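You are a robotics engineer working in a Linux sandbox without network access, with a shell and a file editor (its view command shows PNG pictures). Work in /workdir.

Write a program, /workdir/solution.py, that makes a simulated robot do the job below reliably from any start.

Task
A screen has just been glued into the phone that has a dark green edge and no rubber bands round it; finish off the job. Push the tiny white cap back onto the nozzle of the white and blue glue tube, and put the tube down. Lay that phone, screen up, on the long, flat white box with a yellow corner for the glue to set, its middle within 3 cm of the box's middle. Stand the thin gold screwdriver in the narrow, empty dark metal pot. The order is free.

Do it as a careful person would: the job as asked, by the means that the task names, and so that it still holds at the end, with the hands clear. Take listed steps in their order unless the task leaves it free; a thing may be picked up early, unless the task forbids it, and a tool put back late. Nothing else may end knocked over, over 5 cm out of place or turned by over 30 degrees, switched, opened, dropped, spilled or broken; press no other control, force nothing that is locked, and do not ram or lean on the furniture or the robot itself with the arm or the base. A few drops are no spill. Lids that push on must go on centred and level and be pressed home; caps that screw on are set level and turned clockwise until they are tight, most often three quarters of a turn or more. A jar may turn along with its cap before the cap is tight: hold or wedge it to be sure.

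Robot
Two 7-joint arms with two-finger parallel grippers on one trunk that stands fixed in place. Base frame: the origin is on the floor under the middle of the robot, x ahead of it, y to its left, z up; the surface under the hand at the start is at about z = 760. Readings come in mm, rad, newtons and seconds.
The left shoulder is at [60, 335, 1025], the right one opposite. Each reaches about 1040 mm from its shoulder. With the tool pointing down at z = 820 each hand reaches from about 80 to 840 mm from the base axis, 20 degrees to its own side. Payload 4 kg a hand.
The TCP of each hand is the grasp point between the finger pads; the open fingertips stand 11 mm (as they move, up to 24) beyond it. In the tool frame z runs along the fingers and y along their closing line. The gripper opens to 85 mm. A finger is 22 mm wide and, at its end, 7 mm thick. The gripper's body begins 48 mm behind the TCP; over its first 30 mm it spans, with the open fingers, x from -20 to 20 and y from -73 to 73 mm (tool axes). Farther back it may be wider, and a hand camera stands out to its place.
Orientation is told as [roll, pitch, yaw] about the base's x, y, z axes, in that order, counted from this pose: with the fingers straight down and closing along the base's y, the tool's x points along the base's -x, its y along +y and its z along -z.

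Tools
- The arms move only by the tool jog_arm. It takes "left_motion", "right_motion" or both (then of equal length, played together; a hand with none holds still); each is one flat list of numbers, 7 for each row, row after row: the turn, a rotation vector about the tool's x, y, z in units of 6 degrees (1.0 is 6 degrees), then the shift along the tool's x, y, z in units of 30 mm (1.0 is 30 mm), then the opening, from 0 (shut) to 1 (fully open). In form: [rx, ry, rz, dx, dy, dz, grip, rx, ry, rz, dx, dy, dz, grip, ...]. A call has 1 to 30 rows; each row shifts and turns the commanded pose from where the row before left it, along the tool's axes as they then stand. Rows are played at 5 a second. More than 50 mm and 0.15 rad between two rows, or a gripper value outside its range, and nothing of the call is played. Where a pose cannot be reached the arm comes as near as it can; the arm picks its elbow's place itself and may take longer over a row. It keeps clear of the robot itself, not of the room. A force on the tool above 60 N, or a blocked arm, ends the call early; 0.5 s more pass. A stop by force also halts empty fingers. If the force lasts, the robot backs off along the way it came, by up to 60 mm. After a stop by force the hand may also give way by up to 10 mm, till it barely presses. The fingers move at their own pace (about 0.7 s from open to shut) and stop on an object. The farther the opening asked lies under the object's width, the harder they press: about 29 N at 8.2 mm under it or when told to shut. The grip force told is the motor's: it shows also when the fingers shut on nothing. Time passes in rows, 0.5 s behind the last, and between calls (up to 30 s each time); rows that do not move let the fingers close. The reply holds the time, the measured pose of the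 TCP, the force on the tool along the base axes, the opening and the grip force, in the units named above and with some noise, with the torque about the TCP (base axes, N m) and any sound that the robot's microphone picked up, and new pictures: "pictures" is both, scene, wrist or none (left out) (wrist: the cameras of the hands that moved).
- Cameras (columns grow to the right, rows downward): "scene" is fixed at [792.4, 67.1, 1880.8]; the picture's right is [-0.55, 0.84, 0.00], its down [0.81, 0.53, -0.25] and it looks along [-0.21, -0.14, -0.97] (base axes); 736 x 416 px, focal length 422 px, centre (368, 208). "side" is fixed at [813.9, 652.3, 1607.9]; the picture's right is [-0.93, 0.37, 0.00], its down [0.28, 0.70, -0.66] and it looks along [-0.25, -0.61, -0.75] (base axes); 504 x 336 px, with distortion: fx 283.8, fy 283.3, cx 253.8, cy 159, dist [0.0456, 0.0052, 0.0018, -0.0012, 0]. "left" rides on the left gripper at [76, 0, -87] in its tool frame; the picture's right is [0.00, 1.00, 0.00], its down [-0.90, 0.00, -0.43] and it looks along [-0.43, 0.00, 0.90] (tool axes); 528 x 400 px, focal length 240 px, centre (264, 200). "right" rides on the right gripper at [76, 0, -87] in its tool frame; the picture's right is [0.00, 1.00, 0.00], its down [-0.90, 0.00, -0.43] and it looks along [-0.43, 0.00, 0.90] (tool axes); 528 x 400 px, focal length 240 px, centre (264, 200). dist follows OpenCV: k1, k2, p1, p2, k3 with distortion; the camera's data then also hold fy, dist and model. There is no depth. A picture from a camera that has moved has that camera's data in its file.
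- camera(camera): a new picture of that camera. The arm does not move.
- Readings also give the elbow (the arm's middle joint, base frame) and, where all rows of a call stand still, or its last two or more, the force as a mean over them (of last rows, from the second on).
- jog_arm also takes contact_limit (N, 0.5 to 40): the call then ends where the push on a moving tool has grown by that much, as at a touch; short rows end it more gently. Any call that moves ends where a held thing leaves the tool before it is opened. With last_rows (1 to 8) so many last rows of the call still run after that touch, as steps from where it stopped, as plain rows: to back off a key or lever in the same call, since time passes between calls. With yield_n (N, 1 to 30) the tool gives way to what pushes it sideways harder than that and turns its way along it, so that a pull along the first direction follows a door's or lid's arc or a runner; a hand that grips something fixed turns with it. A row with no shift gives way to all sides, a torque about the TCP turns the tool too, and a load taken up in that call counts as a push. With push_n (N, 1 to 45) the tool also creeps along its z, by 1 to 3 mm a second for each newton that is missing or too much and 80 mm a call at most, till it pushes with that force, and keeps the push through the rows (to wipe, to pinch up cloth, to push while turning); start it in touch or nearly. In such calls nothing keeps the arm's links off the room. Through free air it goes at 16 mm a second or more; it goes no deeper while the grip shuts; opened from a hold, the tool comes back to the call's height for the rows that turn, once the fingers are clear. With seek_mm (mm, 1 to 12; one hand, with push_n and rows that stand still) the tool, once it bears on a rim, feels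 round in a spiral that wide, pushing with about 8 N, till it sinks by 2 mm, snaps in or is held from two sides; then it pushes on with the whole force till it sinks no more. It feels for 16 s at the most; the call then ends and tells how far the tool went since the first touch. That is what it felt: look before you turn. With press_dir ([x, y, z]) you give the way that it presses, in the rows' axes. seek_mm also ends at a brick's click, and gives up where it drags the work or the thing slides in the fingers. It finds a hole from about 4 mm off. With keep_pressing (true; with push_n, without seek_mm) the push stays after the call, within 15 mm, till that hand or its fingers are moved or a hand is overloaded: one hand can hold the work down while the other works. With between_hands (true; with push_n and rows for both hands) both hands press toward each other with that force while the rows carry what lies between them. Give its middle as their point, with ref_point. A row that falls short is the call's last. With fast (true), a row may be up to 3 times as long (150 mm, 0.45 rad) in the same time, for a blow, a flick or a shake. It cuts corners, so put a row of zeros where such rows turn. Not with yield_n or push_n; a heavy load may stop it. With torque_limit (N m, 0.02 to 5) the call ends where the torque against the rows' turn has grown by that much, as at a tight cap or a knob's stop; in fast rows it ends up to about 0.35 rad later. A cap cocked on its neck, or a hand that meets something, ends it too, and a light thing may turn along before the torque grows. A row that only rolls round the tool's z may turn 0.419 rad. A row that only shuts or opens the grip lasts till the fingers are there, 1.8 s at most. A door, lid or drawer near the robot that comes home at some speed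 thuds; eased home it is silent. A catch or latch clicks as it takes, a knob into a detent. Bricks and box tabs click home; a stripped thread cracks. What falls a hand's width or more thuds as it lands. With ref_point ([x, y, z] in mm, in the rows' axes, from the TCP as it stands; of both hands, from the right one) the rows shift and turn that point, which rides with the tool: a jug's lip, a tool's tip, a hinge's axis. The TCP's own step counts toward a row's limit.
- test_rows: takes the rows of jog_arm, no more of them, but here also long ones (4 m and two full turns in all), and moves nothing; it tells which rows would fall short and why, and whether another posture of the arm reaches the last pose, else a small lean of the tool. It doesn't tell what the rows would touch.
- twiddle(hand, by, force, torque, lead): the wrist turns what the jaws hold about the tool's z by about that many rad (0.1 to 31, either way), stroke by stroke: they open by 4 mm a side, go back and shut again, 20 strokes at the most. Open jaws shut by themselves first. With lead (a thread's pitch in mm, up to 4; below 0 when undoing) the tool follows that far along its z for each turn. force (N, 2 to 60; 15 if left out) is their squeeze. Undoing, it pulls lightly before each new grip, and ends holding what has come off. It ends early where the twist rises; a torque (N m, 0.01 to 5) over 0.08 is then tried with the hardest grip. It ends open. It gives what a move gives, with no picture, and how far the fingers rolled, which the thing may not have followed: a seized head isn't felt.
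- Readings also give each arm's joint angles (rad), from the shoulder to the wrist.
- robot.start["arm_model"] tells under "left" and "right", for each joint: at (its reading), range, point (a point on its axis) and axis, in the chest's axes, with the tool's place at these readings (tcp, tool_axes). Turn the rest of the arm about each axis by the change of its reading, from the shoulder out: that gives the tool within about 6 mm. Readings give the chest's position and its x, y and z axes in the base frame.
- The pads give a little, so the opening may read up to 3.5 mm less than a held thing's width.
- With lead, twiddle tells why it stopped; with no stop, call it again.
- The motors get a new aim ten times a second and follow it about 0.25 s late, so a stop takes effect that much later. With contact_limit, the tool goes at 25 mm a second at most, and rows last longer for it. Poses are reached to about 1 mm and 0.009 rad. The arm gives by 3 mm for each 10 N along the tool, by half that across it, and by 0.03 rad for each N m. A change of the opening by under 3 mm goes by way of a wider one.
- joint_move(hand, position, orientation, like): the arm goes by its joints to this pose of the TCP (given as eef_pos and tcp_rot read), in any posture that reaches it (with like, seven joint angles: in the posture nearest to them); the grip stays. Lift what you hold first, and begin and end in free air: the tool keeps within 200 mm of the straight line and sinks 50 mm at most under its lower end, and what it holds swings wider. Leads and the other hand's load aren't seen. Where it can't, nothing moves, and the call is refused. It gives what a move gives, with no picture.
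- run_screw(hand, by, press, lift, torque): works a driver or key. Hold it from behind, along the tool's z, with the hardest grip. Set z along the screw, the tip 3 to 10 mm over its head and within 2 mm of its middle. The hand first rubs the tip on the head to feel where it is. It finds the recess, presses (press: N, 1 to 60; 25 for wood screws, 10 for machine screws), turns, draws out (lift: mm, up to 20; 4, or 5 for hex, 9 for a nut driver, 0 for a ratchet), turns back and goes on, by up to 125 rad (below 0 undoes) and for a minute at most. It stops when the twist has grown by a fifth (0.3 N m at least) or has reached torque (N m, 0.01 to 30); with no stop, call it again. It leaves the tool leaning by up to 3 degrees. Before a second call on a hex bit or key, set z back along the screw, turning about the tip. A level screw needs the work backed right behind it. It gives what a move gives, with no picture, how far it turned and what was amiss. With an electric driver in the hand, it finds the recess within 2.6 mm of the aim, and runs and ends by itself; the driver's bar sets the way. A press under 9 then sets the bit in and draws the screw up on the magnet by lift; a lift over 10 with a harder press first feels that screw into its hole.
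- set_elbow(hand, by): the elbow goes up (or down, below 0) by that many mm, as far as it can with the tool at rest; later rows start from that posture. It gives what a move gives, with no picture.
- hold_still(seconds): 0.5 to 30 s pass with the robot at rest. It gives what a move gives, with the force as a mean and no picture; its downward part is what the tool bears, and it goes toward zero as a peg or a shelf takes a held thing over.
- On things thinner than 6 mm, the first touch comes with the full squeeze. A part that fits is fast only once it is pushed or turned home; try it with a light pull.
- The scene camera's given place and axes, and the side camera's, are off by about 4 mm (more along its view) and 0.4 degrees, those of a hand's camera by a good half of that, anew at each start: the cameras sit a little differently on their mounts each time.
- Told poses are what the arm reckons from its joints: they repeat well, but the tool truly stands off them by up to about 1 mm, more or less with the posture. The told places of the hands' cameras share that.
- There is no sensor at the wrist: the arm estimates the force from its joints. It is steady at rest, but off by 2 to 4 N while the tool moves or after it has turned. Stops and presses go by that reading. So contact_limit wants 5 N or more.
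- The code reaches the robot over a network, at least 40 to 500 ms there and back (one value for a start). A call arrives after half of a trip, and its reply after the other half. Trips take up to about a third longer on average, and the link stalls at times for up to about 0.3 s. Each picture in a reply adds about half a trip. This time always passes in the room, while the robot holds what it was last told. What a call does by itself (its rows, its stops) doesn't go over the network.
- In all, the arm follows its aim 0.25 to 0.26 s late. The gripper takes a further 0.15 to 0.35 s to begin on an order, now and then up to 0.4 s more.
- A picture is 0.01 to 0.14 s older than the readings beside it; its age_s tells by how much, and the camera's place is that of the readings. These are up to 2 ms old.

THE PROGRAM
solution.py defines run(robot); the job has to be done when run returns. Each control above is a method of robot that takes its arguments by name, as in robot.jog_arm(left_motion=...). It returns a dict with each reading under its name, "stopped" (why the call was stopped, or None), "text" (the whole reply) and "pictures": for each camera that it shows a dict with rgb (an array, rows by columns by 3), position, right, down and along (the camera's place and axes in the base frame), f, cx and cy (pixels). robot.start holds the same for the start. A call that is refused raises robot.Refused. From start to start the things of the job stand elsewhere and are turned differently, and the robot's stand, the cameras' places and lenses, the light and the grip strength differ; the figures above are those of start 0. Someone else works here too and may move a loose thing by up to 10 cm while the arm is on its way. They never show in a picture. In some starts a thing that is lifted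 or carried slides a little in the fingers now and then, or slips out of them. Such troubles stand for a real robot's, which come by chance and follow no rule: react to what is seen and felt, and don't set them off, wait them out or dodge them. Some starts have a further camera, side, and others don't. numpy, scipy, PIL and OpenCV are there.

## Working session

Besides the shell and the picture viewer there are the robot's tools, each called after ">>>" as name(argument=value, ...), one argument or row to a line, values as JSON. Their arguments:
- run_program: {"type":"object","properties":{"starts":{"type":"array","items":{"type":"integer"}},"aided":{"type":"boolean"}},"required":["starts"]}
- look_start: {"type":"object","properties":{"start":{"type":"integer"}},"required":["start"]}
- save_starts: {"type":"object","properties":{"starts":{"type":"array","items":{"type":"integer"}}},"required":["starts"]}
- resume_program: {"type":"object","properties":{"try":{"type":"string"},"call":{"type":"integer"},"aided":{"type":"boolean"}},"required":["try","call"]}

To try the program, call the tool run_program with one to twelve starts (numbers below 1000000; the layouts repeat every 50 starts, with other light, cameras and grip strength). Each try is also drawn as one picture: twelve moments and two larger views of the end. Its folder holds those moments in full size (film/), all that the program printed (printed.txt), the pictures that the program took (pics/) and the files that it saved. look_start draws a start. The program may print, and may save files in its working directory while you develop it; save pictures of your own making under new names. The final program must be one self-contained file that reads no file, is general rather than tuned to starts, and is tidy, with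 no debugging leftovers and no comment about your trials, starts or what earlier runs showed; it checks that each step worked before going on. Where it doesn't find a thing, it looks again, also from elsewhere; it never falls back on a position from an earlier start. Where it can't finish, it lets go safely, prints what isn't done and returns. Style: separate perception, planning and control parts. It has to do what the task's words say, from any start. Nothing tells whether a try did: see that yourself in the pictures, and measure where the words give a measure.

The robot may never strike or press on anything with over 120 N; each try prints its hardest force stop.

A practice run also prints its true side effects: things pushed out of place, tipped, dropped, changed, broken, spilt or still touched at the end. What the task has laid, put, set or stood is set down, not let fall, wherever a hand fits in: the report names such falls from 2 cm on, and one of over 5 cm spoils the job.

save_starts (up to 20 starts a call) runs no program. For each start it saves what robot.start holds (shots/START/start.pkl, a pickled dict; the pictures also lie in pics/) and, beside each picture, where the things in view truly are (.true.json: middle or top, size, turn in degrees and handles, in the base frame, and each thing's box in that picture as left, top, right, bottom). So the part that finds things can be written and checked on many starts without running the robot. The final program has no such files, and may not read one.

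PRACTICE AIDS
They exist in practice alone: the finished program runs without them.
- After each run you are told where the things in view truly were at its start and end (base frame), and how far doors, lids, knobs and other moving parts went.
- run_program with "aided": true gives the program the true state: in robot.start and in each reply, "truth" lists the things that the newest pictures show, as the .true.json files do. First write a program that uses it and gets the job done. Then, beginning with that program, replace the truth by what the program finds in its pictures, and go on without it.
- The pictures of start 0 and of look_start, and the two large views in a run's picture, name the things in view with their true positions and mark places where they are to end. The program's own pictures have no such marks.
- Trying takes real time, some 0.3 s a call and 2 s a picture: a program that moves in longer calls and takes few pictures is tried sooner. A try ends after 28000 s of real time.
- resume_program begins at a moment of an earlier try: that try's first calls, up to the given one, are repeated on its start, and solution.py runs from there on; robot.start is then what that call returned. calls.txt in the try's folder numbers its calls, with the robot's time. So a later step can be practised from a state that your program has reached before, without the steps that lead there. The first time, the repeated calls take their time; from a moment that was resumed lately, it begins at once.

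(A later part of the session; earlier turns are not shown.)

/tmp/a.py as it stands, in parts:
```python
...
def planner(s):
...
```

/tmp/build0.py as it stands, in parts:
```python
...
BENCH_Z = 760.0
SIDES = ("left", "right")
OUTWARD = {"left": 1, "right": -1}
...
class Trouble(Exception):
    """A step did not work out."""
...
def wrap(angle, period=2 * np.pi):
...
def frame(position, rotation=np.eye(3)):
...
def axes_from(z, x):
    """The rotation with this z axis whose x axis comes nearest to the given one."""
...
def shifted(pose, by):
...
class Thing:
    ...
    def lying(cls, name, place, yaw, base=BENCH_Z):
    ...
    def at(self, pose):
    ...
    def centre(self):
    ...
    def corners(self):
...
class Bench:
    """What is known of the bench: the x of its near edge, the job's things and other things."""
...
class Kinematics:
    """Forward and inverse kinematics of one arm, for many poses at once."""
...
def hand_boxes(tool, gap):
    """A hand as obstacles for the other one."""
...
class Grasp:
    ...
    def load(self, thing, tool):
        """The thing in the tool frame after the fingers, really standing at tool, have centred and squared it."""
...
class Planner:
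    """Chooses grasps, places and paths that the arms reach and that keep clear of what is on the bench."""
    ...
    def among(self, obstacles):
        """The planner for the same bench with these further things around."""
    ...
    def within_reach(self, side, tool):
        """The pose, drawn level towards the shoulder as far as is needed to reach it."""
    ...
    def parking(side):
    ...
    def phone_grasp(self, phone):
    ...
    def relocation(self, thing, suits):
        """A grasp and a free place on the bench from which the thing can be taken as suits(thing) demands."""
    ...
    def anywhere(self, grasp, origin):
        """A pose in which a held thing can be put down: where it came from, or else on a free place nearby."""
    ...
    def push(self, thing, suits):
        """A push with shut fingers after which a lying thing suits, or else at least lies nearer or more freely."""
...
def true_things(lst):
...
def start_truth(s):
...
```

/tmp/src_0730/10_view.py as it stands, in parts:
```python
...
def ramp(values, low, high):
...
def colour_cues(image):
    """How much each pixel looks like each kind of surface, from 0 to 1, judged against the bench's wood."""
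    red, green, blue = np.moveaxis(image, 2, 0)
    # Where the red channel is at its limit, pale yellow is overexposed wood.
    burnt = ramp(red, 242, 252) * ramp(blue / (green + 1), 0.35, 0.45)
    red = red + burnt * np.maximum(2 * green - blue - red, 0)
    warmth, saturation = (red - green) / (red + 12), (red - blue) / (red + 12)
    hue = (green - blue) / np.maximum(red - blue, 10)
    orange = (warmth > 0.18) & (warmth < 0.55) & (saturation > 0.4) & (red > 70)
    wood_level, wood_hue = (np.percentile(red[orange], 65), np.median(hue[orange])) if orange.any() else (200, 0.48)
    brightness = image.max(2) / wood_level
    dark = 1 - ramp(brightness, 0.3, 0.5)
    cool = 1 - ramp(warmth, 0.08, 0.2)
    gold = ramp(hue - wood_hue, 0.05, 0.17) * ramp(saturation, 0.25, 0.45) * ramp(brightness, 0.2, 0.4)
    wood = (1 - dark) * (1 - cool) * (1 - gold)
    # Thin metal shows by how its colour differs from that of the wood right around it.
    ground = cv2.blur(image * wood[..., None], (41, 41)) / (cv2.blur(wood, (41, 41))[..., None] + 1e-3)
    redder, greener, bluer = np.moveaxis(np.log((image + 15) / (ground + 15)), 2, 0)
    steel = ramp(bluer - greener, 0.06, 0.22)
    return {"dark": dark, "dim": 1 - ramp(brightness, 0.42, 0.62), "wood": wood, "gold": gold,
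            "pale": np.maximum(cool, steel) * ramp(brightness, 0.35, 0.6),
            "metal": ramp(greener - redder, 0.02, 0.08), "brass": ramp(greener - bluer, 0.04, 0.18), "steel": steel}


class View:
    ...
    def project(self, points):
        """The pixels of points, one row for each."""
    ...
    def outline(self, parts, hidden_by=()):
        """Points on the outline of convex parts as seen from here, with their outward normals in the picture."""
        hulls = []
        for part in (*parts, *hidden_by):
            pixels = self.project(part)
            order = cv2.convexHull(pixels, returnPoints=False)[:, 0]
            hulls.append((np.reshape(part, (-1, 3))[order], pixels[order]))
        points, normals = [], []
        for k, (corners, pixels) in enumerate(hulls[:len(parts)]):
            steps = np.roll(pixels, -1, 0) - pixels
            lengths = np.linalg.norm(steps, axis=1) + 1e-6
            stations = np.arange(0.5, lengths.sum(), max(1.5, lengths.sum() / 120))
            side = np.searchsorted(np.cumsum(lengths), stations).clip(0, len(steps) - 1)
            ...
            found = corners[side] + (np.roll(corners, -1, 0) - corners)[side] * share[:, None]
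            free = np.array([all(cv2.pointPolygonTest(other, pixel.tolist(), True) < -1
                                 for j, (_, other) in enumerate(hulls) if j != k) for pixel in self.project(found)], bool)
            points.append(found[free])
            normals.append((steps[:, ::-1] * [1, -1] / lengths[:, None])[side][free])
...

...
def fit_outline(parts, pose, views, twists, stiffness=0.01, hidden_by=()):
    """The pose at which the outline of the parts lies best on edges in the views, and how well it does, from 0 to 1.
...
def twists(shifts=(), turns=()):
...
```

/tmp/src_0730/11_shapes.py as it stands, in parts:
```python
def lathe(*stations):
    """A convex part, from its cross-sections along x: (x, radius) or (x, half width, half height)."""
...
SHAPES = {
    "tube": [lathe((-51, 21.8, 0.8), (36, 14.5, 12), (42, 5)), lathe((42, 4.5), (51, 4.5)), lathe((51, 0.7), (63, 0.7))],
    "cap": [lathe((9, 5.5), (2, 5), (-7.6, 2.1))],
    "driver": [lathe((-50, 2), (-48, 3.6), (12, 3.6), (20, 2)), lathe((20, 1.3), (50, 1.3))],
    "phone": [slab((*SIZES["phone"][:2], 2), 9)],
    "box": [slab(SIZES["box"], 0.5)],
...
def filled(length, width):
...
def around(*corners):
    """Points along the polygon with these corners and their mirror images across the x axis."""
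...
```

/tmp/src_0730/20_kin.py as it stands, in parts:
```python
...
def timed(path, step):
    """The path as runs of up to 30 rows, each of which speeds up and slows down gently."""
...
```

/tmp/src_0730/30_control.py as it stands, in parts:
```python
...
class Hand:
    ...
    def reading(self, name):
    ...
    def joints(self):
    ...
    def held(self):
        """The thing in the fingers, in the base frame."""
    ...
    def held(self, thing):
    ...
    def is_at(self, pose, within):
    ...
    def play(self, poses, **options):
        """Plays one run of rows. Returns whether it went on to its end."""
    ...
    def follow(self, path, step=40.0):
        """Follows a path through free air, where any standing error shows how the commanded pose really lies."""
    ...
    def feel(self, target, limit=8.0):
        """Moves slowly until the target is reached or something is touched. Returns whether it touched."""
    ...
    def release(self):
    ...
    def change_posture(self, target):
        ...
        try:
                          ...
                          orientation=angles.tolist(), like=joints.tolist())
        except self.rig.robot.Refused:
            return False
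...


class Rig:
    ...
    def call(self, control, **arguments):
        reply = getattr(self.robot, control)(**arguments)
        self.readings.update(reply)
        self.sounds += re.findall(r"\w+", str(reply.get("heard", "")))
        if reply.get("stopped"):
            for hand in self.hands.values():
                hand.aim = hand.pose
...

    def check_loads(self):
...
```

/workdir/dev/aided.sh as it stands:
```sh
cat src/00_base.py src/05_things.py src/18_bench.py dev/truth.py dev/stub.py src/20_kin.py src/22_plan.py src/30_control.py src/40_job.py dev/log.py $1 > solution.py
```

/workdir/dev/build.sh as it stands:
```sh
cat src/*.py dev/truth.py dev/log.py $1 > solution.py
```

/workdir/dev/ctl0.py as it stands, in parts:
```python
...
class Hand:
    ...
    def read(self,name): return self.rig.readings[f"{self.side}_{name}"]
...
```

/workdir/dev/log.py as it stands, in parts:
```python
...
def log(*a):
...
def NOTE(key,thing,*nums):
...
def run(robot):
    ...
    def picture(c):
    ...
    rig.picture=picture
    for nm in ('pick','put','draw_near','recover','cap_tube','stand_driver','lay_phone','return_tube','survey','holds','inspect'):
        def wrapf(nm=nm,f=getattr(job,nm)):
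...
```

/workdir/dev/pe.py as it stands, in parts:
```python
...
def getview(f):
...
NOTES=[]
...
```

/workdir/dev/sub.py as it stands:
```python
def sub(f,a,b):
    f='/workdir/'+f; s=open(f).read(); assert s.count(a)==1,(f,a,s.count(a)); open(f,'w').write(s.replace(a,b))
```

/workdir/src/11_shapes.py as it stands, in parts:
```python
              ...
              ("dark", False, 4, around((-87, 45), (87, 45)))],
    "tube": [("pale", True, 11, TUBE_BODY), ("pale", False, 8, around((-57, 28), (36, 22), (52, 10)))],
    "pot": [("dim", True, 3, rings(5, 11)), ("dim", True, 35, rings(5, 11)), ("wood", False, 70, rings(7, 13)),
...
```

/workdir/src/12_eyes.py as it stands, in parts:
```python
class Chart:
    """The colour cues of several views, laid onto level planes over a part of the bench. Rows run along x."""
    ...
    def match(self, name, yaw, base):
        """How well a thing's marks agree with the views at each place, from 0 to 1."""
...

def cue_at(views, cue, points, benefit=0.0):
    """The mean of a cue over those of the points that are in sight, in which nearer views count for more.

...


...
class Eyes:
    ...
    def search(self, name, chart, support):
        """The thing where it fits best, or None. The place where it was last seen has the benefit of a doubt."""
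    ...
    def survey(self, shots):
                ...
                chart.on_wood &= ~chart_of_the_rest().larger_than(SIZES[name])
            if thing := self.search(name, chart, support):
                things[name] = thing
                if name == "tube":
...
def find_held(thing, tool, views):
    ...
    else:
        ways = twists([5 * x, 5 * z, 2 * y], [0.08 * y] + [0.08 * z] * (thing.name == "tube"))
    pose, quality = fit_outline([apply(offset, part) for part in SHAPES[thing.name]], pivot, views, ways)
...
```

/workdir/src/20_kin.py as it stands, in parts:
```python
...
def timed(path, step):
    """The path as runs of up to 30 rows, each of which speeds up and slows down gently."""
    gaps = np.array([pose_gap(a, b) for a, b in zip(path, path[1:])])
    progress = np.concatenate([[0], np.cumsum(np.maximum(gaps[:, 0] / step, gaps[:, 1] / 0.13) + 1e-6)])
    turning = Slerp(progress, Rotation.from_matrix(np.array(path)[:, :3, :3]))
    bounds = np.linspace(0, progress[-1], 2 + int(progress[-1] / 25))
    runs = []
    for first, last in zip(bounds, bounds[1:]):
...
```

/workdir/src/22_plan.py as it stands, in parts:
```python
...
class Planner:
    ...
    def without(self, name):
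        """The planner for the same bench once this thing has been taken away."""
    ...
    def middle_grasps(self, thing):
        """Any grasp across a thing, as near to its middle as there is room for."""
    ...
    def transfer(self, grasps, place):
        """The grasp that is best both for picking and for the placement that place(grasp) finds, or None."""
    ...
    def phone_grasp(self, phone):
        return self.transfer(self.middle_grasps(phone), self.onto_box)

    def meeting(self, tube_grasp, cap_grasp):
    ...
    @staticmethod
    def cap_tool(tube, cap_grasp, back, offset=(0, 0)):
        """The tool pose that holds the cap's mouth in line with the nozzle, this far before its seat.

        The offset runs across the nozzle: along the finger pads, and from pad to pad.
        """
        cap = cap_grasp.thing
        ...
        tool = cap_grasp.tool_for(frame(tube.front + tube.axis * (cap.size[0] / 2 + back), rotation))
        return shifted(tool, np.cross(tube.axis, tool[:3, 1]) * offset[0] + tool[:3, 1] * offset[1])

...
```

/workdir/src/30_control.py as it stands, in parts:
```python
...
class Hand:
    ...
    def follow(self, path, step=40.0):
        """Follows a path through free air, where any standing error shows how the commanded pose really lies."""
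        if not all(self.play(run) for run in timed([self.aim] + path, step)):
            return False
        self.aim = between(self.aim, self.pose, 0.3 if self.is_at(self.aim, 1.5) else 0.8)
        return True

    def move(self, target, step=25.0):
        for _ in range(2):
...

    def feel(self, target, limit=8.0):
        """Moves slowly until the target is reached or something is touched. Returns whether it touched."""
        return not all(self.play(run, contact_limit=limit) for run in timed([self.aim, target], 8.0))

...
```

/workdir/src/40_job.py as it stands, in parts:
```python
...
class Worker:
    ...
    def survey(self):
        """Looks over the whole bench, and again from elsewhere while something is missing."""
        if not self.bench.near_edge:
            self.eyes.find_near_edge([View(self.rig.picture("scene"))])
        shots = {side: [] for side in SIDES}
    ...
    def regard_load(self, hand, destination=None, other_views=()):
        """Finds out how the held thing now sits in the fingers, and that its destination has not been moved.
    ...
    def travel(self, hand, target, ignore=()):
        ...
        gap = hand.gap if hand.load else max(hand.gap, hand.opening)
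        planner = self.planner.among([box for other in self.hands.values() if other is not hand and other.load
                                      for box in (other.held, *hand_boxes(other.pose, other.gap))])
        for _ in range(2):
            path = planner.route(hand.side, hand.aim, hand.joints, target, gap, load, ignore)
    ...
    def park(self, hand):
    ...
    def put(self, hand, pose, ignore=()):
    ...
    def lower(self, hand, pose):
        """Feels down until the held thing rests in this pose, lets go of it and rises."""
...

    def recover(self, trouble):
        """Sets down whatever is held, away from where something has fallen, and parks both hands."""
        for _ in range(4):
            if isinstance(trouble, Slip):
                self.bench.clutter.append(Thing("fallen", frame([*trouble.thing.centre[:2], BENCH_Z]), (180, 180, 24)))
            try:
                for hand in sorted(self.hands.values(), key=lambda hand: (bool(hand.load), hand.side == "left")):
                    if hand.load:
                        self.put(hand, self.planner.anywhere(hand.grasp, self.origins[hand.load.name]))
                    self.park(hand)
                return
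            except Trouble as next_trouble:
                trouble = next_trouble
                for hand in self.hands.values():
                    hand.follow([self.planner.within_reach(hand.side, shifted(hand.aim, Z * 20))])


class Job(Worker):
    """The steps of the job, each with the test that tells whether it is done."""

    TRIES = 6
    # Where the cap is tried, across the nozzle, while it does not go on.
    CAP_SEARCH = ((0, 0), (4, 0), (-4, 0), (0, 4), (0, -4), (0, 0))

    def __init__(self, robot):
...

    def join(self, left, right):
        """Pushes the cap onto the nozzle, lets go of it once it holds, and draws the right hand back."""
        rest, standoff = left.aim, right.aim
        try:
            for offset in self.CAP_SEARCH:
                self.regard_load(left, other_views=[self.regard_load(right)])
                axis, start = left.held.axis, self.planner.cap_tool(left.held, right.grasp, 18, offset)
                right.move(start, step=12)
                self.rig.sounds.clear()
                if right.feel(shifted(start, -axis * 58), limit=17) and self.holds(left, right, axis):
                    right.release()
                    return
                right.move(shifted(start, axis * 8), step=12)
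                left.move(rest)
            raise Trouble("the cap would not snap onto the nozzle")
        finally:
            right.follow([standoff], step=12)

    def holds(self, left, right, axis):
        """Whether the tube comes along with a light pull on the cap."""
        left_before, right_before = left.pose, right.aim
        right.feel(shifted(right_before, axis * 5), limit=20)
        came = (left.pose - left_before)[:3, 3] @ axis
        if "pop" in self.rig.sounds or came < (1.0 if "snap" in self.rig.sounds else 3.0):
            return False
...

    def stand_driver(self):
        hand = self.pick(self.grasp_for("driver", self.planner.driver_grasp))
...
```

View /tmp/a.png

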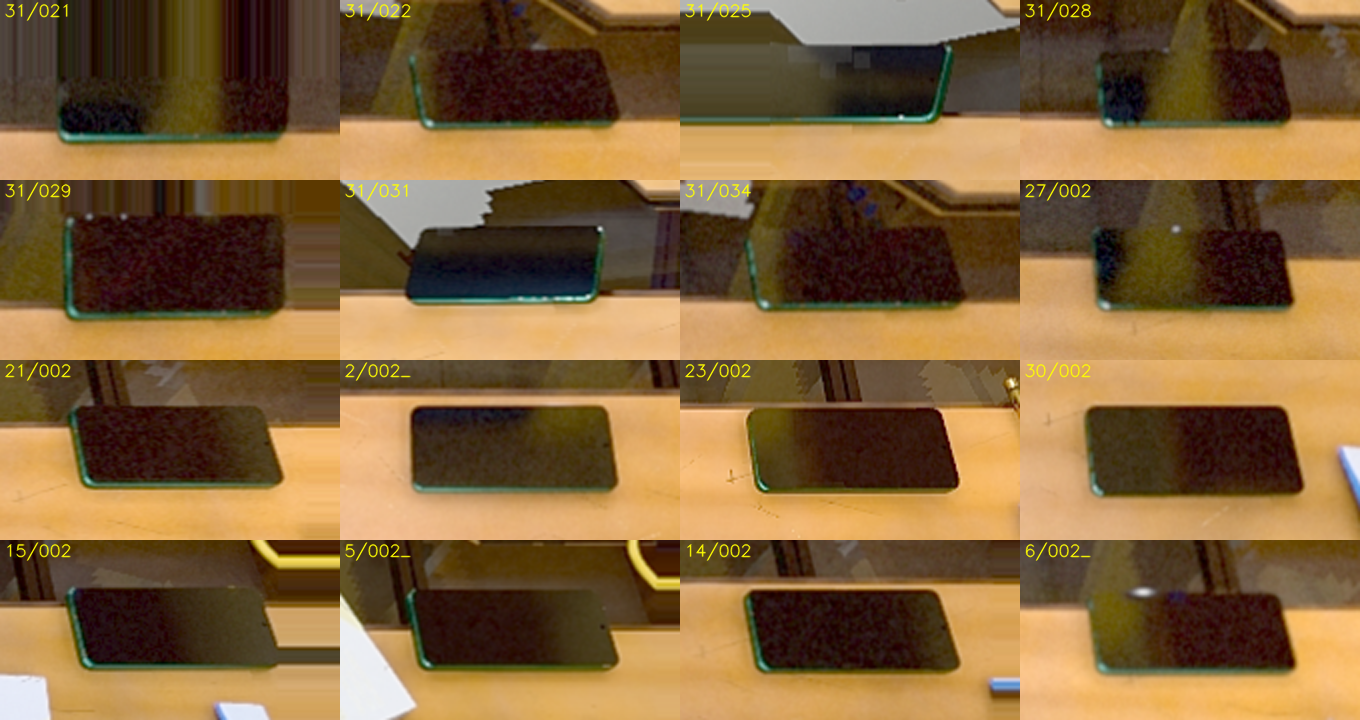

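```bash
cd /workdir; grep -h "^HOLDS True" runs/*/log.txt | sort | uniq -c; grep -h "^HOLDS False" runs/*/log.txt | sort | uniq -c; cp -r src /tmp/src_0830; python3 - <<'E'
exec(open('dev/sub.py').read())
# --- perception
sub('src/10_view.py','''    return {"dark": dark, "dim": 1 - ramp(brightness, 0.42, 0.62), "wood": wood, "gold": gold,
''','''    return {"dark": dark, "dim": 1 - ramp(brightness, 0.42, 0.62), "wood": wood, "gold": gold,
            "green": ramp((green - np.maximum(red, 0.85 * blue)) / (green + 12), -0.03, 0.12),
''')
sub('src/10_view.py','''        """Points on the outline of convex parts as seen from here, with their outward normals in the picture."""
        hulls = []
        for part in (*parts, *hidden_by):
''','''        """Points on the outline of convex parts as seen from here, with their outward normals in the picture.

        The parts merge with each other and with those that they are hidden by, unless that is None.
        """
        hulls = []
        for part in (*parts, *(hidden_by or ())):
''')
sub('src/10_view.py','''            free = np.array([all(cv2.pointPolygonTest(other, pixel.tolist(), True) < -1
                                 for j, (_, other) in enumerate(hulls) if j != k) for pixel in self.project(found)], bool)
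''','''            others = [other for j, (_, other) in enumerate(hulls) if j != k and hidden_by is not None]
            free = np.array([all(cv2.pointPolygonTest(other, pixel.tolist(), True) < -1 for other in others)
                             for pixel in self.project(found)], bool)
''')
sub('src/11_shapes.py','''    "tube": [("pale", True, 11''','''    "phone's edge": [("green", True, 4, around((-78, 36.5), (78, 36.5))), ("wood", False, 8, filled(150, 66))],
    "tube": [("pale", True, 11''')
sub('src/12_eyes.py','''            if thing := self.search(name, chart, support):
''','''            beyond = name == "phone" and phone_beyond(chart.views, bench.near_edge + Bench.DEPTH)
            if thing := beyond or self.search(name, chart, support):
''')
sub('src/12_eyes.py','''def cue_at(''','''def phone_beyond(views, far_edge):
    """The phone if its middle lies on the dark glass beyond the wood, where only its green edge shows; else None."""
    chart = Chart(views, (far_edge - 200, -500), (far_edge + 220, 560))
    yaws = np.radians(np.arange(0, 180, 2.5))
    scores = np.array([chart.match("phone's edge", yaw, 0) for yaw in yaws])
    best, *cell = np.unravel_index(scores.argmax(), scores.shape)
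    phone = Thing.lying("phone", chart.places[tuple(cell)], yaws[best])
    NOTE("beyond", phone, scores.max())
    return phone if scores.max() > 0.15 and phone.centre[0] > far_edge - 6 else None


def cue_at(''')
s=open('src/12_eyes.py').read()
s=s.replace('[0.08 * y] + [0.08 * z] *','[0.1 * y] + [0.08 * z] *').rstrip()+'''


def sight_nozzle(tube, view):
    """The tube, shifted across the line of sight to where the camera of the hand with the cap shows its nozzle."""
    across = axes_from(tube.front - view.position, view.axes[0])[:, :2].T
    parts = [*SHAPES["tube"], lathe((50.9, 4.5), (51, 4.5))]
    pose, quality = fit_outline(parts, tube.pose, [view], twists(5 * across), hidden_by=None)
    NOTE("nozzle", tube, quality, *across @ (pose - tube.pose)[:3, 3])
    return tube.at(pose) if quality > 0.15 else tube


'''
open('src/12_eyes.py','w').write(s)
# --- planning
sub('src/22_plan.py','''back, offset=(0, 0)):''','''back, offset):''')
sub('src/22_plan.py','''        The offset runs across the nozzle: along the finger pads, and from pad to pad.
''','''        The offset runs across the nozzle, along the finger pads.
''')
sub('src/22_plan.py','''np.cross(tube.axis, tool[:3, 1]) * offset[0] + tool[:3, 1] * offset[1])''','''np.cross(tube.axis, tool[:3, 1]) * offset)''')
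sub('src/22_plan.py','''        return self.transfer(self.middle_grasps(phone), self.onto_box)
''','''        on_wood = phone.centre[0] < self.bench.near_edge + Bench.DEPTH - 20
        return self.transfer(self.middle_grasps(phone), self.onto_box) if on_wood else None
''')
sub('src/20_kin.py','''    """The path as runs of up to 30 rows, each of which speeds up and slows down gently."""
''','''    """The path as runs of up to 30 rows, each of which speeds up and slows down gently, and tilts the tool little."""
''')
sub('src/20_kin.py','''    bounds = np.linspace(0, progress[-1], 2 + int(progress[-1] / 25))
''','''    tilt = np.linalg.norm(np.diff(np.array(path)[:, :3, 2], axis=0), axis=1).sum()
    bounds = np.linspace(0, progress[-1], 2 + int(max(progress[-1] / 25, tilt / 0.75)))
''')
# --- control
sub('src/30_control.py','''        if not all(self.play(run) for run in timed([self.aim] + path, step)):
            return False
''','''        for run in timed([self.aim] + path, step):
            ended = self.play(run)
            self.tuck_elbow()
            if not ended:
                return False
''')
sub('src/30_control.py','''    def move(self, target''','''    def tuck_elbow(self):
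        """Raises the elbow if it has swung out and down, where it could meet the wall."""
        _, y, z = self.reading("elbow")
        if OUTWARD[self.side] * y > 490 and z < 1300 and abs(self.joints[2]) > 0.8:
            self.rig.call("set_elbow", hand=self.side, by=150)
            self.rig.check_loads()

    def move(self, target''')
sub('src/30_control.py','''    def feel(self, target, limit=8.0):''','''    def feel(self, target, limit=8.0, step=8.0):''')
sub('src/30_control.py','''timed([self.aim, target], 8.0))''','''timed([self.aim, target], step))''')
# --- job
s=open('src/40_job.py').read()
a=s.index('    def join('); b=s.index('    def stand_driver')
s=s[:a]+'''    def join(self, left, right):
        """Pushes the cap onto the nozzle, lets go of it once it has snapped on, and draws the right hand back."""
        rest, standoff = left.aim, right.aim
        try:
            for offset, force in self.CAP_PUSHES:
                view = self.regard_load(right)
                self.regard_load(left, other_views=[view])
                tube = sight_nozzle(left.held, view)
                start = self.planner.cap_tool(tube, right.grasp, 18, offset)
                right.move(start, step=12)
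                self.rig.sounds.clear()
                right.feel(shifted(start, -tube.axis * 54), limit=force, step=2.2)
                if "snap" not in self.rig.sounds:
                    right.follow([shifted(right.aim, tube.axis * 2)])
                if "snap" in self.rig.sounds and "pop" not in self.rig.sounds:
                    right.release()
                    return
                right.move(shifted(start, tube.axis * 26), step=12)
                left.move(rest)
            raise Trouble("the cap would not snap onto the nozzle")
        finally:
            right.follow([standoff], step=12)

'''+s[b:]
open('src/40_job.py','w').write(s)
sub('src/40_job.py','''    # Where the cap is tried, across the nozzle, while it does not go on.
    CAP_SEARCH = ((0, 0), (4, 0), (-4, 0), (0, 4), (0, -4), (0, 0))
''','''    # How the cap is tried until it goes on: how far aside, the way that the camera shows least well, and how hard.
    CAP_PUSHES = ((0, 14), (0, 17), (3, 16), (-3, 16))
''')
sub('dev/log.py',"'survey','holds','inspect')","'survey','join','inspect')")
E
cat > /tmp/t10.py <<'E'
exec(open('dev/pe.py').read())
for r in sys.argv[1:]:
  for r in sorted(glob.glob('runs/'+r)):
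    fs=[f for f in sorted(glob.glob(r+'/*survey_*.pkl')) if 'scene' not in f]; out=[]
    for i in range(0,min(len(fs),30 if '31' in r else 6),6):
        vs=[getview(f) for f in fs[i:i+6]]; t0=time.time(); ne=vs[-1].p['near_edge']
        tr=vs[-1].truth; vs=[v.without([tr['box']]) for v in vs]
        p=phone_beyond(vs,ne+272); n=NOTES[-1]; t=tr['phone']
        out.append(f"d{t.centre[0]-ne:.0f} {'FOUND' if p else '-'} err {(n[1].centre-t.centre)[:2].round()} {np.degrees(wrap(n[1].yaw-t.yaw,np.pi)):.0f} s{n[2]:.2f} {time.time()-t0:.1f}s")
    print(r[5:],' | '.join(out))
E
python3 /tmp/t10.py "025*" "017*" 013_start15 013_start5 016_start6
```

```text
     38 HOLDS True ['snap']
      4 HOLDS False ['snap', 'pop']
     39 HOLDS False []
025_start16 d65 - err [ 417. -523.] 83 s0.03 1.5s
025_start2 d217 - err [3. 3.] 0 s0.28 1.4s
025_start21 d254 - err [ 4. -3.] 0 s0.34 1.4s
025_start23 d233 - err [3. 0.] 0 s0.27 1.4s
025_start27 d258 - err [2. 3.] 0 s0.32 1.4s
025_start29 d236 - err [4. 4.] 0 s0.27 1.4s
025_start30 d174 - err [2. 2.] 0 s0.21 1.4s
025_start31 d264 FOUND err [4. 3.] 0 s0.31 1.4s | d296 FOUND err [ 6. -2.] -1 s0.41 1.4s | d298 FOUND err [6. 0.] -1 s0.35 1.4s | d298 FOUND err [6. 0.] -1 s0.45 1.4s | d298 FOUND err [6. 0.] -1 s0.39 1.4s
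025_start32 d100 - err [-6.  0.] 0 s0.13 1.5s
025_start33 d225 - err [3. 0.] 0 s0.28 1.5s
017_start25 d208 - err [2. 0.] 0 s0.19 1.5s
017_start26 d81 - err [-9. -3.] 0 s0.15 1.5s
017_start28 d92 - err [-6. -2.] 0 s0.15 1.5s
013_start15 d240 - err [ 2. -2.] 0 s0.34 1.5s
013_start5 d260 - err [ 2. -1.] 0 s0.43 1.5s
016_start6 d238 - err [0. 2.] 0 s0.38 1.4s
```

```bash
cd /workdir; python3 - <<'E'
exec(open('dev/sub.py').read())
sub('src/11_shapes.py','("green", True, 4,','("green", True, 7,')
sub('src/30_control.py','''        reply = getattr(self.robot, control)(**arguments)
''','''        try:
            reply = getattr(self.robot, control)(**arguments)
        except self.robot.Refused as refusal:
            raise Trouble(f"{control} was refused ({refusal})") from refusal
''')
sub('src/30_control.py','except self.rig.robot.Refused:','except Trouble:')
sub('src/40_job.py','''        planner = self.planner.among([box for other in self.hands.values() if other is not hand and other.load
                                      for box in (other.held, *hand_boxes(other.pose, other.gap))])
''','''        other = next(other for other in self.hands.values() if other is not hand)
        busy = [] if other.is_at(self.planner.parking(other.side), 30) else hand_boxes(other.pose, other.gap)
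        planner = self.planner.among(busy + ([other.held] if other.load else []))
''')
sub('src/40_job.py','''        if not self.bench.near_edge:
''','''        if any(hand.load for hand in self.hands.values()):
            raise Trouble("a hand is not free")
        if not self.bench.near_edge:
''')
s=open('src/40_job.py').read()
a=s.index('    def recover('); b=s.index('class Job')
s=s[:a]+'''    def recover(self, trouble):
        """Sets down whatever is held, away from where something has fallen, and parks both hands.

        A free hand makes room first, unless it is stuck. As a last resort, things are set down right where they are.
        """
        for attempt in range(6):
            if isinstance(trouble, Slip):
                self.bench.clutter.append(Thing("fallen", frame([*trouble.thing.centre[:2], BENCH_Z]), (180, 180, 24)))
            try:
                for hand in self.hands.values() if attempt else ():
                    hand.follow([self.planner.within_reach(hand.side, shifted(hand.aim, Z * 20))])
                for hand in sorted(reversed(self.hands.values()), key=lambda hand: bool(hand.load) == (attempt < 2)):
                    if hand.load and attempt < 4:
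                        self.put(hand, self.planner.anywhere(hand.grasp, self.origins[hand.load.name]))
                    elif hand.load:
                        self.lower(hand, shifted(hand.held.pose, Z * (BENCH_Z - hand.held.corners()[:, 2].min())))
                    self.park(hand)
                return
            except Trouble as next_trouble:
                trouble = next_trouble


'''+s[b:]
open('src/40_job.py','w').write(s)
E
cat > /tmp/t11.py <<'E'
exec(open('dev/pe.py').read())
st=pickle.load(open('shots/27/start.pkl','rb'))
chest=frame(st["chest position"],np.array(st["chest axes"]).T); kin={s:Kinematics(st['arm_model'][s],chest) for s in SIDES}
for ne,x,y in [(570,867,48),(520,800,50),(520,860,100),(620,900,50),(620,925,-50),(620,925,150),(620,950,0),(620,975,100)]:
    things,cl=true_things(start_truth(27)[0]); things.pop('cap'); things.pop('driver')
    for t in things.values(): t.pose[0,3]+=ne-620
    b=Bench(ne,things,[],True,True); P=Planner(kin,b); b.things['phone']=Thing.lying('phone',(x,y),np.pi/2); out=[]; t0=time.time()
    for k in range(6):
        ph=b['phone']
        if P.phone_grasp(ph): out.append('GRASP'); break
        if P.relocation(ph,P.phone_grasp): out.append('RELOC'); break
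        p=P.push(ph,P.phone_grasp)
        if not p: out.append('NONE'); break
        b.things['phone']=p.outcome; out.append(f"{p.side[0]}{np.degrees(np.arccos(-p.start[2,2])):.0f} {p.outcome.centre[:2].round()} {np.degrees(p.outcome.yaw):.0f}")
    print(ne,x,y,out,round(time.time()-t0))
E
python3 /tmp/t11.py
```

```text
570 867 48 ['l40 [811.  36.] 112', 'GRASP'] 2
520 800 50 ['l30 [760.  50.] 90', 'GRASP'] 2
520 860 100 ['l40 [750. 100.] 90', 'GRASP'] 4
620 900 50 ['l50 [860.  38.] 118', 'GRASP'] 3
620 925 -50 ['r50 [855. -50.] 90', 'l50 [828.  57.] 90', 'l30 [812.  51.] 99', 'GRASP'] 8
620 925 150 ['l50 [855. 135.] 119', 'GRASP'] 2
620 950 0 ['NONE'] 5
620 975 100 ['NONE'] 5
```

```bash
cd /workdir; sh dev/build.sh; python3 -c "import solution"
```

```text
(no output)
```

>>> run_program(
  starts=[2,21,29,30,31,50,51,53,54,55,57,58],
  aided=true,
)

```text
start 2: the program ran to its end; ended at 351 s after 152 calls; force stops 0; side effects: none; picture: runs/026_start2/film.png
truly, at the start (base frame, mm): glue tube middle [749.0, -111.0, 768.0], turned -90.0 degrees; green phone middle [840.0, 163.0, 764.0], turned -90.0 degrees; screen box middle [807.0, 435.0, 769.0], turned -162.0 degrees; pentalobe screwdriver middle [700.0, 19.0, 764.0], turned -93.0 degrees; steel pot middle [810.0, -349.0, 795.0], turned 70.0 degrees
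truly, at the end (base frame, mm): glue tube middle [751.0, -111.0, 768.0], turned -91.0 degrees; green phone middle [810.0, 434.0, 782.0], turned 18.0 degrees; screen box middle [807.0, 435.0, 769.0], turned -162.0 degrees; pentalobe screwdriver middle [808.0, -347.0, 814.0], turned -88.0 degrees; steel pot middle [810.0, -349.0, 795.0], turned 70.0 degrees; watch display middle [720.0, -330.0, 764.0], turned -90.0 degrees; board brush middle [750.0, -550.0, 766.0], turned 0.0 degrees
truly, parts that move: solder sucker plunger slides from 0 (shut) to 24 (open) mm: -0 at the start, -0 to -0 on the way, -0 at the end; pull-out tray slides from 0 (shut) to 800 (open) mm: 0 at the start, 0 to 0 on the way, 0 at the end; booster volt dial turns from 0 (shut) to 270 (open) degrees: 0 at the start, 0 to 0 on the way, 0 at the end
Trying again: the phone is not in the fingers.
The job is done.

start 21: the program ran to its end; ended at 353 s after 141 calls; force stops 0; side effects: none; picture: runs/026_start21/film.png
truly, at the start (base frame, mm): glue tube middle [749.0, -161.0, 768.0], turned -90.0 degrees; green phone middle [869.0, -51.0, 764.0], turned -90.0 degrees; screen box middle [741.0, 334.0, 769.0], turned -62.0 degrees; pentalobe screwdriver middle [697.0, -70.0, 764.0], turned -57.0 degrees; steel pot middle [811.0, -226.0, 795.0], turned 106.0 degrees
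truly, at the end (base frame, mm): glue tube middle [751.0, -163.0, 768.0], turned -90.0 degrees; green phone middle [742.0, 336.0, 782.0], turned -62.0 degrees; screen box middle [741.0, 334.0, 769.0], turned -62.0 degrees; pentalobe screwdriver middle [810.0, -227.0, 814.0], turned 157.0 degrees; steel pot middle [811.0, -226.0, 795.0], turned 106.0 degrees; watch display middle [720.0, -380.0, 764.0], turned -90.0 degrees; board brush middle [750.0, -600.0, 766.0], turned 0.0 degrees
truly, parts that move: booster volt dial turns from 0 (shut) to 270 (open) degrees: 0 at the start, 0 to 0 on the way, 0 at the end; solder sucker plunger slides from 0 (shut) to 24 (open) mm: -0 at the start, -0 to -0 on the way, -0 at the end; booster power button slides from 0 (shut) to 2 (open) mm: -0 at the start, -0 to -0 on the way, -0 at the end
The job is done.

start 29: the program ran to its end; ended at 423 s after 163 calls; force stops 0; side effects: none; picture: runs/026_start29/film.png
truly, at the start (base frame, mm): glue tube middle [650.0, -61.0, 768.0], turned -90.0 degrees; green phone middle [759.0, 130.0, 764.0], turned -90.0 degrees; screen box middle [779.0, 382.0, 769.0], turned -23.0 degrees; pentalobe screwdriver middle [619.0, 226.0, 764.0], turned 84.0 degrees; steel pot middle [707.0, -418.0, 795.0], turned -11.0 degrees
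truly, at the end (base frame, mm): glue tube middle [650.0, -62.0, 768.0], turned -91.0 degrees; green phone middle [781.0, 381.0, 782.0], turned -22.0 degrees; screen box middle [779.0, 382.0, 769.0], turned -23.0 degrees; pentalobe screwdriver middle [707.0, -413.0, 813.0], turned 94.0 degrees; steel pot middle [707.0, -418.0, 795.0], turned -11.0 degrees; board brush middle [650.0, -499.0, 766.0], turned 0.0 degrees; watch display middle [620.0, -280.0, 764.0], turned -90.0 degrees; connector board middle [703.0, -609.0, 766.0], turned -6.0 degrees; camera parts box middle [700.0, -625.0, 772.0], turned -10.0 degrees; camera module middle [697.0, -641.0, 767.0], turned -14.0 degrees
truly, parts that move: solder sucker plunger slides from 0 (shut) to 24 (open) mm: -0 at the start, -0 to -0 on the way, -0 at the end; pull-out tray slides from 0 (shut) to 800 (open) mm: 0 at the start, 0 to 0 on the way, 0 at the end
Trying again: the phone is out of reach.
Trying again: the phone is out of reach.
Trying again: the phone is out of reach.
The job is done.

start 30: the program ran to its end; ended at 267 s after 125 calls; force stops 0; side effects: none; picture: runs/026_start30/film.png
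truly, at the start (base frame, mm): glue tube middle [750.0, -61.0, 768.0], turned -90.0 degrees; green phone middle [799.0, 72.0, 764.0], turned -90.0 degrees; screen box middle [873.0, 367.0, 769.0], turned 117.0 degrees; pentalobe screwdriver middle [672.0, 168.0, 764.0], turned 112.0 degrees; steel pot middle [771.0, -273.0, 795.0], turned -107.0 degrees
truly, at the end (base frame, mm): glue tube middle [749.0, -61.0, 768.0], turned -91.0 degrees; green phone middle [872.0, 370.0, 782.0], turned -49.0 degrees; screen box middle [873.0, 367.0, 769.0], turned 117.0 degrees; pentalobe screwdriver middle [772.0, -278.0, 813.0], turned -70.0 degrees; steel pot middle [771.0, -273.0, 795.0], turned -107.0 degrees; watch display middle [720.0, -280.0, 764.0], turned -90.0 degrees; board brush middle [750.0, -499.0, 766.0], turned 0.0 degrees
truly, parts that move: solder sucker plunger slides from 0 (shut) to 24 (open) mm: -0 at the start, -0 to -0 on the way, -0 at the end
The job is done.

start 31: the program ran to its end; ended at 313 s after 141 calls; force stops 0; side effects: none; picture: runs/026_start31/film.png
truly, at the start (base frame, mm): glue tube middle [700.0, -111.0, 768.0], turned -90.0 degrees; green phone middle [829.0, 99.0, 764.0], turned -90.0 degrees; screen box middle [712.0, 315.0, 769.0], turned -160.0 degrees; pentalobe screwdriver middle [600.0, -202.0, 764.0], turned 36.0 degrees; steel pot middle [670.0, -272.0, 795.0], turned 92.0 degrees; glue cap middle [680.0, -200.0, 769.0], turned -90.0 degrees; watch display middle [670.0, -330.0, 764.0], turned -90.0 degrees
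truly, at the end (base frame, mm): glue tube middle [702.0, -111.0, 768.0], turned -92.0 degrees; green phone middle [713.0, 315.0, 782.0], turned 20.0 degrees; screen box middle [712.0, 315.0, 769.0], turned -160.0 degrees; pentalobe screwdriver middle [672.0, -277.0, 813.0], turned -63.0 degrees; steel pot middle [670.0, -272.0, 795.0], turned 92.0 degrees; watch display middle [670.0, -330.0, 764.0], turned -90.0 degrees; board brush middle [700.0, -549.0, 766.0], turned 0.0 degrees; glue cap middle [642.0, -110.0, 774.0], turned 171.0 degrees
truly, parts that move: solder sucker plunger slides from 0 (shut) to 24 (open) mm: -0 at the start, -0 to -0 on the way, -0 at the end; pull-out tray slides from 0 (shut) to 800 (open) mm: 0 at the start, 0 to 0 on the way, 0 at the end; booster volt dial turns from 0 (shut) to 270 (open) degrees: 0 at the start, 0 to 0 on the way, 0 at the end
The job is done.

start 50: the program ran to its end; ended at 265 s after 118 calls; force stops 0; side effects: none; picture: runs/026_start50/film.png
truly, at the start (base frame, mm): glue tube middle [650.0, -61.0, 768.0], turned -90.0 degrees; green phone middle [713.0, 58.0, 764.0], turned -90.0 degrees; screen box middle [724.0, 353.0, 769.0], turned -76.0 degrees; pentalobe screwdriver middle [593.0, 131.0, 764.0], turned 122.0 degrees; steel pot middle [708.0, -428.0, 795.0], turned -37.0 degrees; watch display middle [620.0, -280.0, 764.0], turned -90.0 degrees; glue cap middle [630.0, -150.0, 769.0], turned -90.0 degrees; board brush middle [650.0, -499.0, 766.0], turned 0.0 degrees
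truly, at the end (base frame, mm): glue tube middle [631.0, -61.0, 768.0], turned -91.0 degrees; green phone middle [724.0, 353.0, 782.0], turned -75.0 degrees; screen box middle [724.0, 353.0, 769.0], turned -76.0 degrees; pentalobe screwdriver middle [707.0, -424.0, 814.0], turned 95.0 degrees; steel pot middle [708.0, -428.0, 795.0], turned -37.0 degrees; board brush middle [650.0, -499.0, 766.0], turned 0.0 degrees; watch display middle [620.0, -280.0, 764.0], turned -90.0 degrees; connector board middle [703.0, -609.0, 766.0], turned -6.0 degrees; camera parts box middle [700.0, -625.0, 772.0], turned -10.0 degrees; camera module middle [697.0, -641.0, 767.0], turned -14.0 degrees
truly, parts that move: solder sucker plunger slides from 0 (shut) to 24 (open) mm: -0 at the start, -0 to -0 on the way, -0 at the end
The job is done.

start 51: the program ran to its end; ended at 272 s after 119 calls; force stops 0; side effects: none; picture: runs/026_start51/film.png
truly, at the start (base frame, mm): glue tube middle [649.0, -111.0, 768.0], turned -90.0 degrees; green phone middle [783.0, 79.0, 764.0], turned -90.0 degrees; screen box middle [764.0, 365.0, 769.0], turned -89.0 degrees; pentalobe screwdriver middle [753.0, -79.0, 764.0], turned 110.0 degrees; steel pot middle [554.0, -259.0, 795.0], turned -94.0 degrees; glue cap middle [630.0, -200.0, 769.0], turned -90.0 degrees; watch display middle [620.0, -330.0, 764.0], turned -90.0 degrees
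truly, at the end (base frame, mm): glue tube middle [650.0, -112.0, 768.0], turned -91.0 degrees; green phone middle [766.0, 364.0, 782.0], turned -89.0 degrees; screen box middle [764.0, 365.0, 769.0], turned -89.0 degrees; pentalobe screwdriver middle [555.0, -259.0, 814.0], turned 75.0 degrees; steel pot middle [554.0, -259.0, 795.0], turned -94.0 degrees; watch display middle [620.0, -330.0, 764.0], turned -90.0 degrees; board brush middle [650.0, -550.0, 766.0], turned 0.0 degrees; glue cap middle [590.0, -112.0, 774.0], turned -94.0 degrees; connector board middle [703.0, -660.0, 766.0], turned -6.0 degrees; camera parts box middle [700.0, -675.0, 772.0], turned -10.0 degrees; camera module middle [697.0, -691.0, 767.0], turned -14.0 degrees; booster volt dial middle [565.0, 789.0, 778.0], turned to 0.0 degrees (shut 0.0, open 270.0)
truly, parts that move: booster volt dial turns from 0 (shut) to 270 (open) degrees: 0 at the start, 0 to 0 on the way, 0 at the end; solder sucker plunger slides from 0 (shut) to 24 (open) mm: -0 at the start, -0 to -0 on the way, -0 at the end
The job is done.

start 53: the program ran to its end; ended at 527 s after 235 calls; force stops 0; side effects: none; picture: runs/026_start53/film.png
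truly, at the start (base frame, mm): glue tube middle [699.0, -111.0, 768.0], turned -90.0 degrees; green phone middle [626.0, 188.0, 764.0], turned -90.0 degrees; screen box middle [809.0, 254.0, 769.0], turned 30.0 degrees; pentalobe screwdriver middle [600.0, -86.0, 764.0], turned -98.0 degrees; steel pot middle [670.0, -391.0, 795.0], turned 163.0 degrees; watch display middle [670.0, -330.0, 764.0], turned -90.0 degrees; glue cap middle [680.0, -200.0, 769.0], turned -90.0 degrees
truly, at the end (base frame, mm): glue tube middle [700.0, -111.0, 768.0], turned -91.0 degrees; green phone middle [681.0, 212.0, 764.0], turned 117.0 degrees; screen box middle [821.0, 257.0, 769.0], turned 29.0 degrees; pentalobe screwdriver middle [667.0, -396.0, 813.0], turned -106.0 degrees; steel pot middle [670.0, -391.0, 795.0], turned 163.0 degrees; watch display middle [670.0, -330.0, 764.0], turned -90.0 degrees; board brush middle [700.0, -550.0, 766.0], turned 0.0 degrees; glue cap middle [640.0, -110.0, 774.0], turned -94.0 degrees
truly, parts that move: solder sucker plunger slides from 0 (shut) to 24 (open) mm: -0 at the start, -0 to -0 on the way, -0 at the end; pull-out tray slides from 0 (shut) to 800 (open) mm: 0 at the start, 0 to 0 on the way, 0 at the end; booster volt dial turns from 0 (shut) to 270 (open) degrees: 0 at the start, 0 to 0 on the way, 0 at the end
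Trying again: the phone is not where it was.
Trying again: the phone is not where it was.
Trying again: the phone is not in the fingers.
Trying again: the phone is not where it was.
Trying again: the box is not where it was.
Trying again: a hand is not free.
Trying again: the phone is not where it was.
Not done: the phone is not on the box.

start 54: the program ran to its end; ended at 231 s after 99 calls; force stops 0; side effects: none; picture: runs/026_start54/film.png
truly, at the start (base frame, mm): glue tube middle [700.0, -111.0, 768.0], turned -90.0 degrees; green phone middle [757.0, 85.0, 764.0], turned -90.0 degrees; screen box middle [737.0, 371.0, 769.0], turned 10.0 degrees; pentalobe screwdriver middle [579.0, 56.0, 764.0], turned 85.0 degrees; steel pot middle [611.0, -145.0, 795.0], turned -152.0 degrees; glue cap middle [680.0, -200.0, 769.0], turned -90.0 degrees; watch display middle [670.0, -330.0, 764.0], turned -90.0 degrees
truly, at the end (base frame, mm): glue tube middle [702.0, -113.0, 768.0], turned -103.0 degrees; green phone middle [738.0, 370.0, 782.0], turned 10.0 degrees; screen box middle [737.0, 371.0, 769.0], turned 10.0 degrees; pentalobe screwdriver middle [610.0, -149.0, 813.0], turned -108.0 degrees; steel pot middle [611.0, -145.0, 795.0], turned -152.0 degrees; watch display middle [670.0, -330.0, 764.0], turned -90.0 degrees; board brush middle [700.0, -549.0, 766.0], turned 0.0 degrees; glue cap middle [643.0, -100.0, 774.0], turned -106.0 degrees
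truly, parts that move: booster volt dial turns from 0 (shut) to 270 (open) degrees: 0 at the start, 0 to 0 on the way, 0 at the end; solder sucker plunger slides from 0 (shut) to 24 (open) mm: -0 at the start, -0 to -0 on the way, -0 at the end
The job is done.

start 55: the program ran to its end; ended at 366 s after 149 calls; force stops 0; side effects: none; picture: runs/026_start55/film.png
truly, at the start (base frame, mm): glue tube middle [699.0, -111.0, 768.0], turned -90.0 degrees; green phone middle [837.0, -45.0, 764.0], turned -90.0 degrees; screen box middle [828.0, 134.0, 769.0], turned 25.0 degrees; pentalobe screwdriver middle [743.0, -194.0, 764.0], turned -56.0 degrees; steel pot middle [822.0, -320.0, 795.0], turned -125.0 degrees; watch display middle [670.0, -330.0, 764.0], turned -90.0 degrees; glue cap middle [680.0, -200.0, 769.0], turned -90.0 degrees
truly, at the end (base frame, mm): glue tube middle [701.0, -92.0, 768.0], turned -92.0 degrees; green phone middle [828.0, 133.0, 782.0], turned 25.0 degrees; screen box middle [828.0, 134.0, 769.0], turned 25.0 degrees; pentalobe screwdriver middle [826.0, -324.0, 814.0], turned -57.0 degrees; steel pot middle [822.0, -320.0, 795.0], turned -125.0 degrees; watch display middle [670.0, -330.0, 764.0], turned -90.0 degrees; board brush middle [700.0, -550.0, 766.0], turned 0.0 degrees
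truly, parts that move: booster volt dial turns from 0 (shut) to 270 (open) degrees: 0 at the start, 0 to 0 on the way, 0 at the end; solder sucker plunger slides from 0 (shut) to 24 (open) mm: -0 at the start, -0 to -0 on the way, -0 at the end; parts box lid turns from 0 (shut) to 110 (open) degrees: -0 at the start, -0 to -0 on the way, -0 at the end
The job is done.

start 57: the program ran to its end; ended at 278 s after 125 calls; force stops 0; side effects: none; picture: runs/026_start57/film.png
truly, at the start (base frame, mm): glue tube middle [649.0, -111.0, 768.0], turned -90.0 degrees; green phone middle [756.0, -12.0, 764.0], turned -90.0 degrees; screen box middle [768.0, 263.0, 769.0], turned -89.0 degrees; pentalobe screwdriver middle [753.0, -213.0, 764.0], turned 35.0 degrees; steel pot middle [557.0, -209.0, 795.0], turned 103.0 degrees; watch display middle [620.0, -330.0, 764.0], turned -90.0 degrees; glue cap middle [630.0, -200.0, 769.0], turned -90.0 degrees; board brush middle [650.0, -550.0, 766.0], turned 0.0 degrees
truly, at the end (base frame, mm): glue tube middle [651.0, -111.0, 768.0], turned -91.0 degrees; green phone middle [768.0, 263.0, 782.0], turned -84.0 degrees; screen box middle [768.0, 263.0, 769.0], turned -89.0 degrees; pentalobe screwdriver middle [553.0, -206.0, 814.0], turned 92.0 degrees; steel pot middle [557.0, -209.0, 795.0], turned 103.0 degrees; watch display middle [620.0, -330.0, 764.0], turned -90.0 degrees; board brush middle [650.0, -550.0, 766.0], turned 0.0 degrees; glue cap middle [591.0, -111.0, 774.0], turned -94.0 degrees; connector board middle [703.0, -660.0, 766.0], turned -6.0 degrees; camera parts box middle [700.0, -675.0, 772.0], turned -10.0 degrees; camera module middle [697.0, -691.0, 767.0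], turned -14.0 degrees; booster volt dial middle [565.0, 789.0, 778.0], turned to 0.0 degrees (shut 0.0, open 270.0)
truly, parts that move: solder sucker plunger slides from 0 (shut) to 24 (open) mm: -0 at the start, -0 to -0 on the way, -0 at the end; booster volt dial turns from 0 (shut) to 270 (open) degrees: 0 at the start, 0 to 0 on the way, 0 at the end
The job is done.

start 58: the program ran to its end; ended at 314 s after 134 calls; force stops 0; side effects: none; picture: runs/026_start58/film.png
truly, at the start (base frame, mm): glue tube middle [650.0, -61.0, 768.0], turned -90.0 degrees; green phone middle [754.0, 295.0, 764.0], turned -90.0 degrees; screen box middle [593.0, 412.0, 769.0], turned -80.0 degrees; pentalobe screwdriver middle [558.0, 97.0, 764.0], turned -74.0 degrees; steel pot middle [749.0, -45.0, 795.0], turned 81.0 degrees; glue cap middle [630.0, -150.0, 769.0], turned -90.0 degrees; watch display middle [620.0, -280.0, 764.0], turned -90.0 degrees
truly, at the end (base frame, mm): glue tube middle [651.0, -61.0, 768.0], turned -91.0 degrees; green phone middle [593.0, 412.0, 782.0], turned -80.0 degrees; screen box middle [593.0, 412.0, 769.0], turned -80.0 degrees; pentalobe screwdriver middle [754.0, -43.0, 813.0], turned 40.0 degrees; steel pot middle [749.0, -45.0, 795.0], turned 81.0 degrees; board brush middle [650.0, -500.0, 766.0], turned 0.0 degrees; watch display middle [620.0, -280.0, 764.0], turned -90.0 degrees; camera parts box middle [700.0, -625.0, 772.0], turned -10.0 degrees
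truly, parts that move: solder sucker plunger slides from 0 (shut) to 24 (open) mm: -0 at the start, -0 to -0 on the way, -0 at the end; parts box lid turns from 0 (shut) to 110 (open) degrees: -0 at the start, -0 to -0 on the way, -0 at the end
Trying again: the tube is not in the fingers.
The job is done.
```

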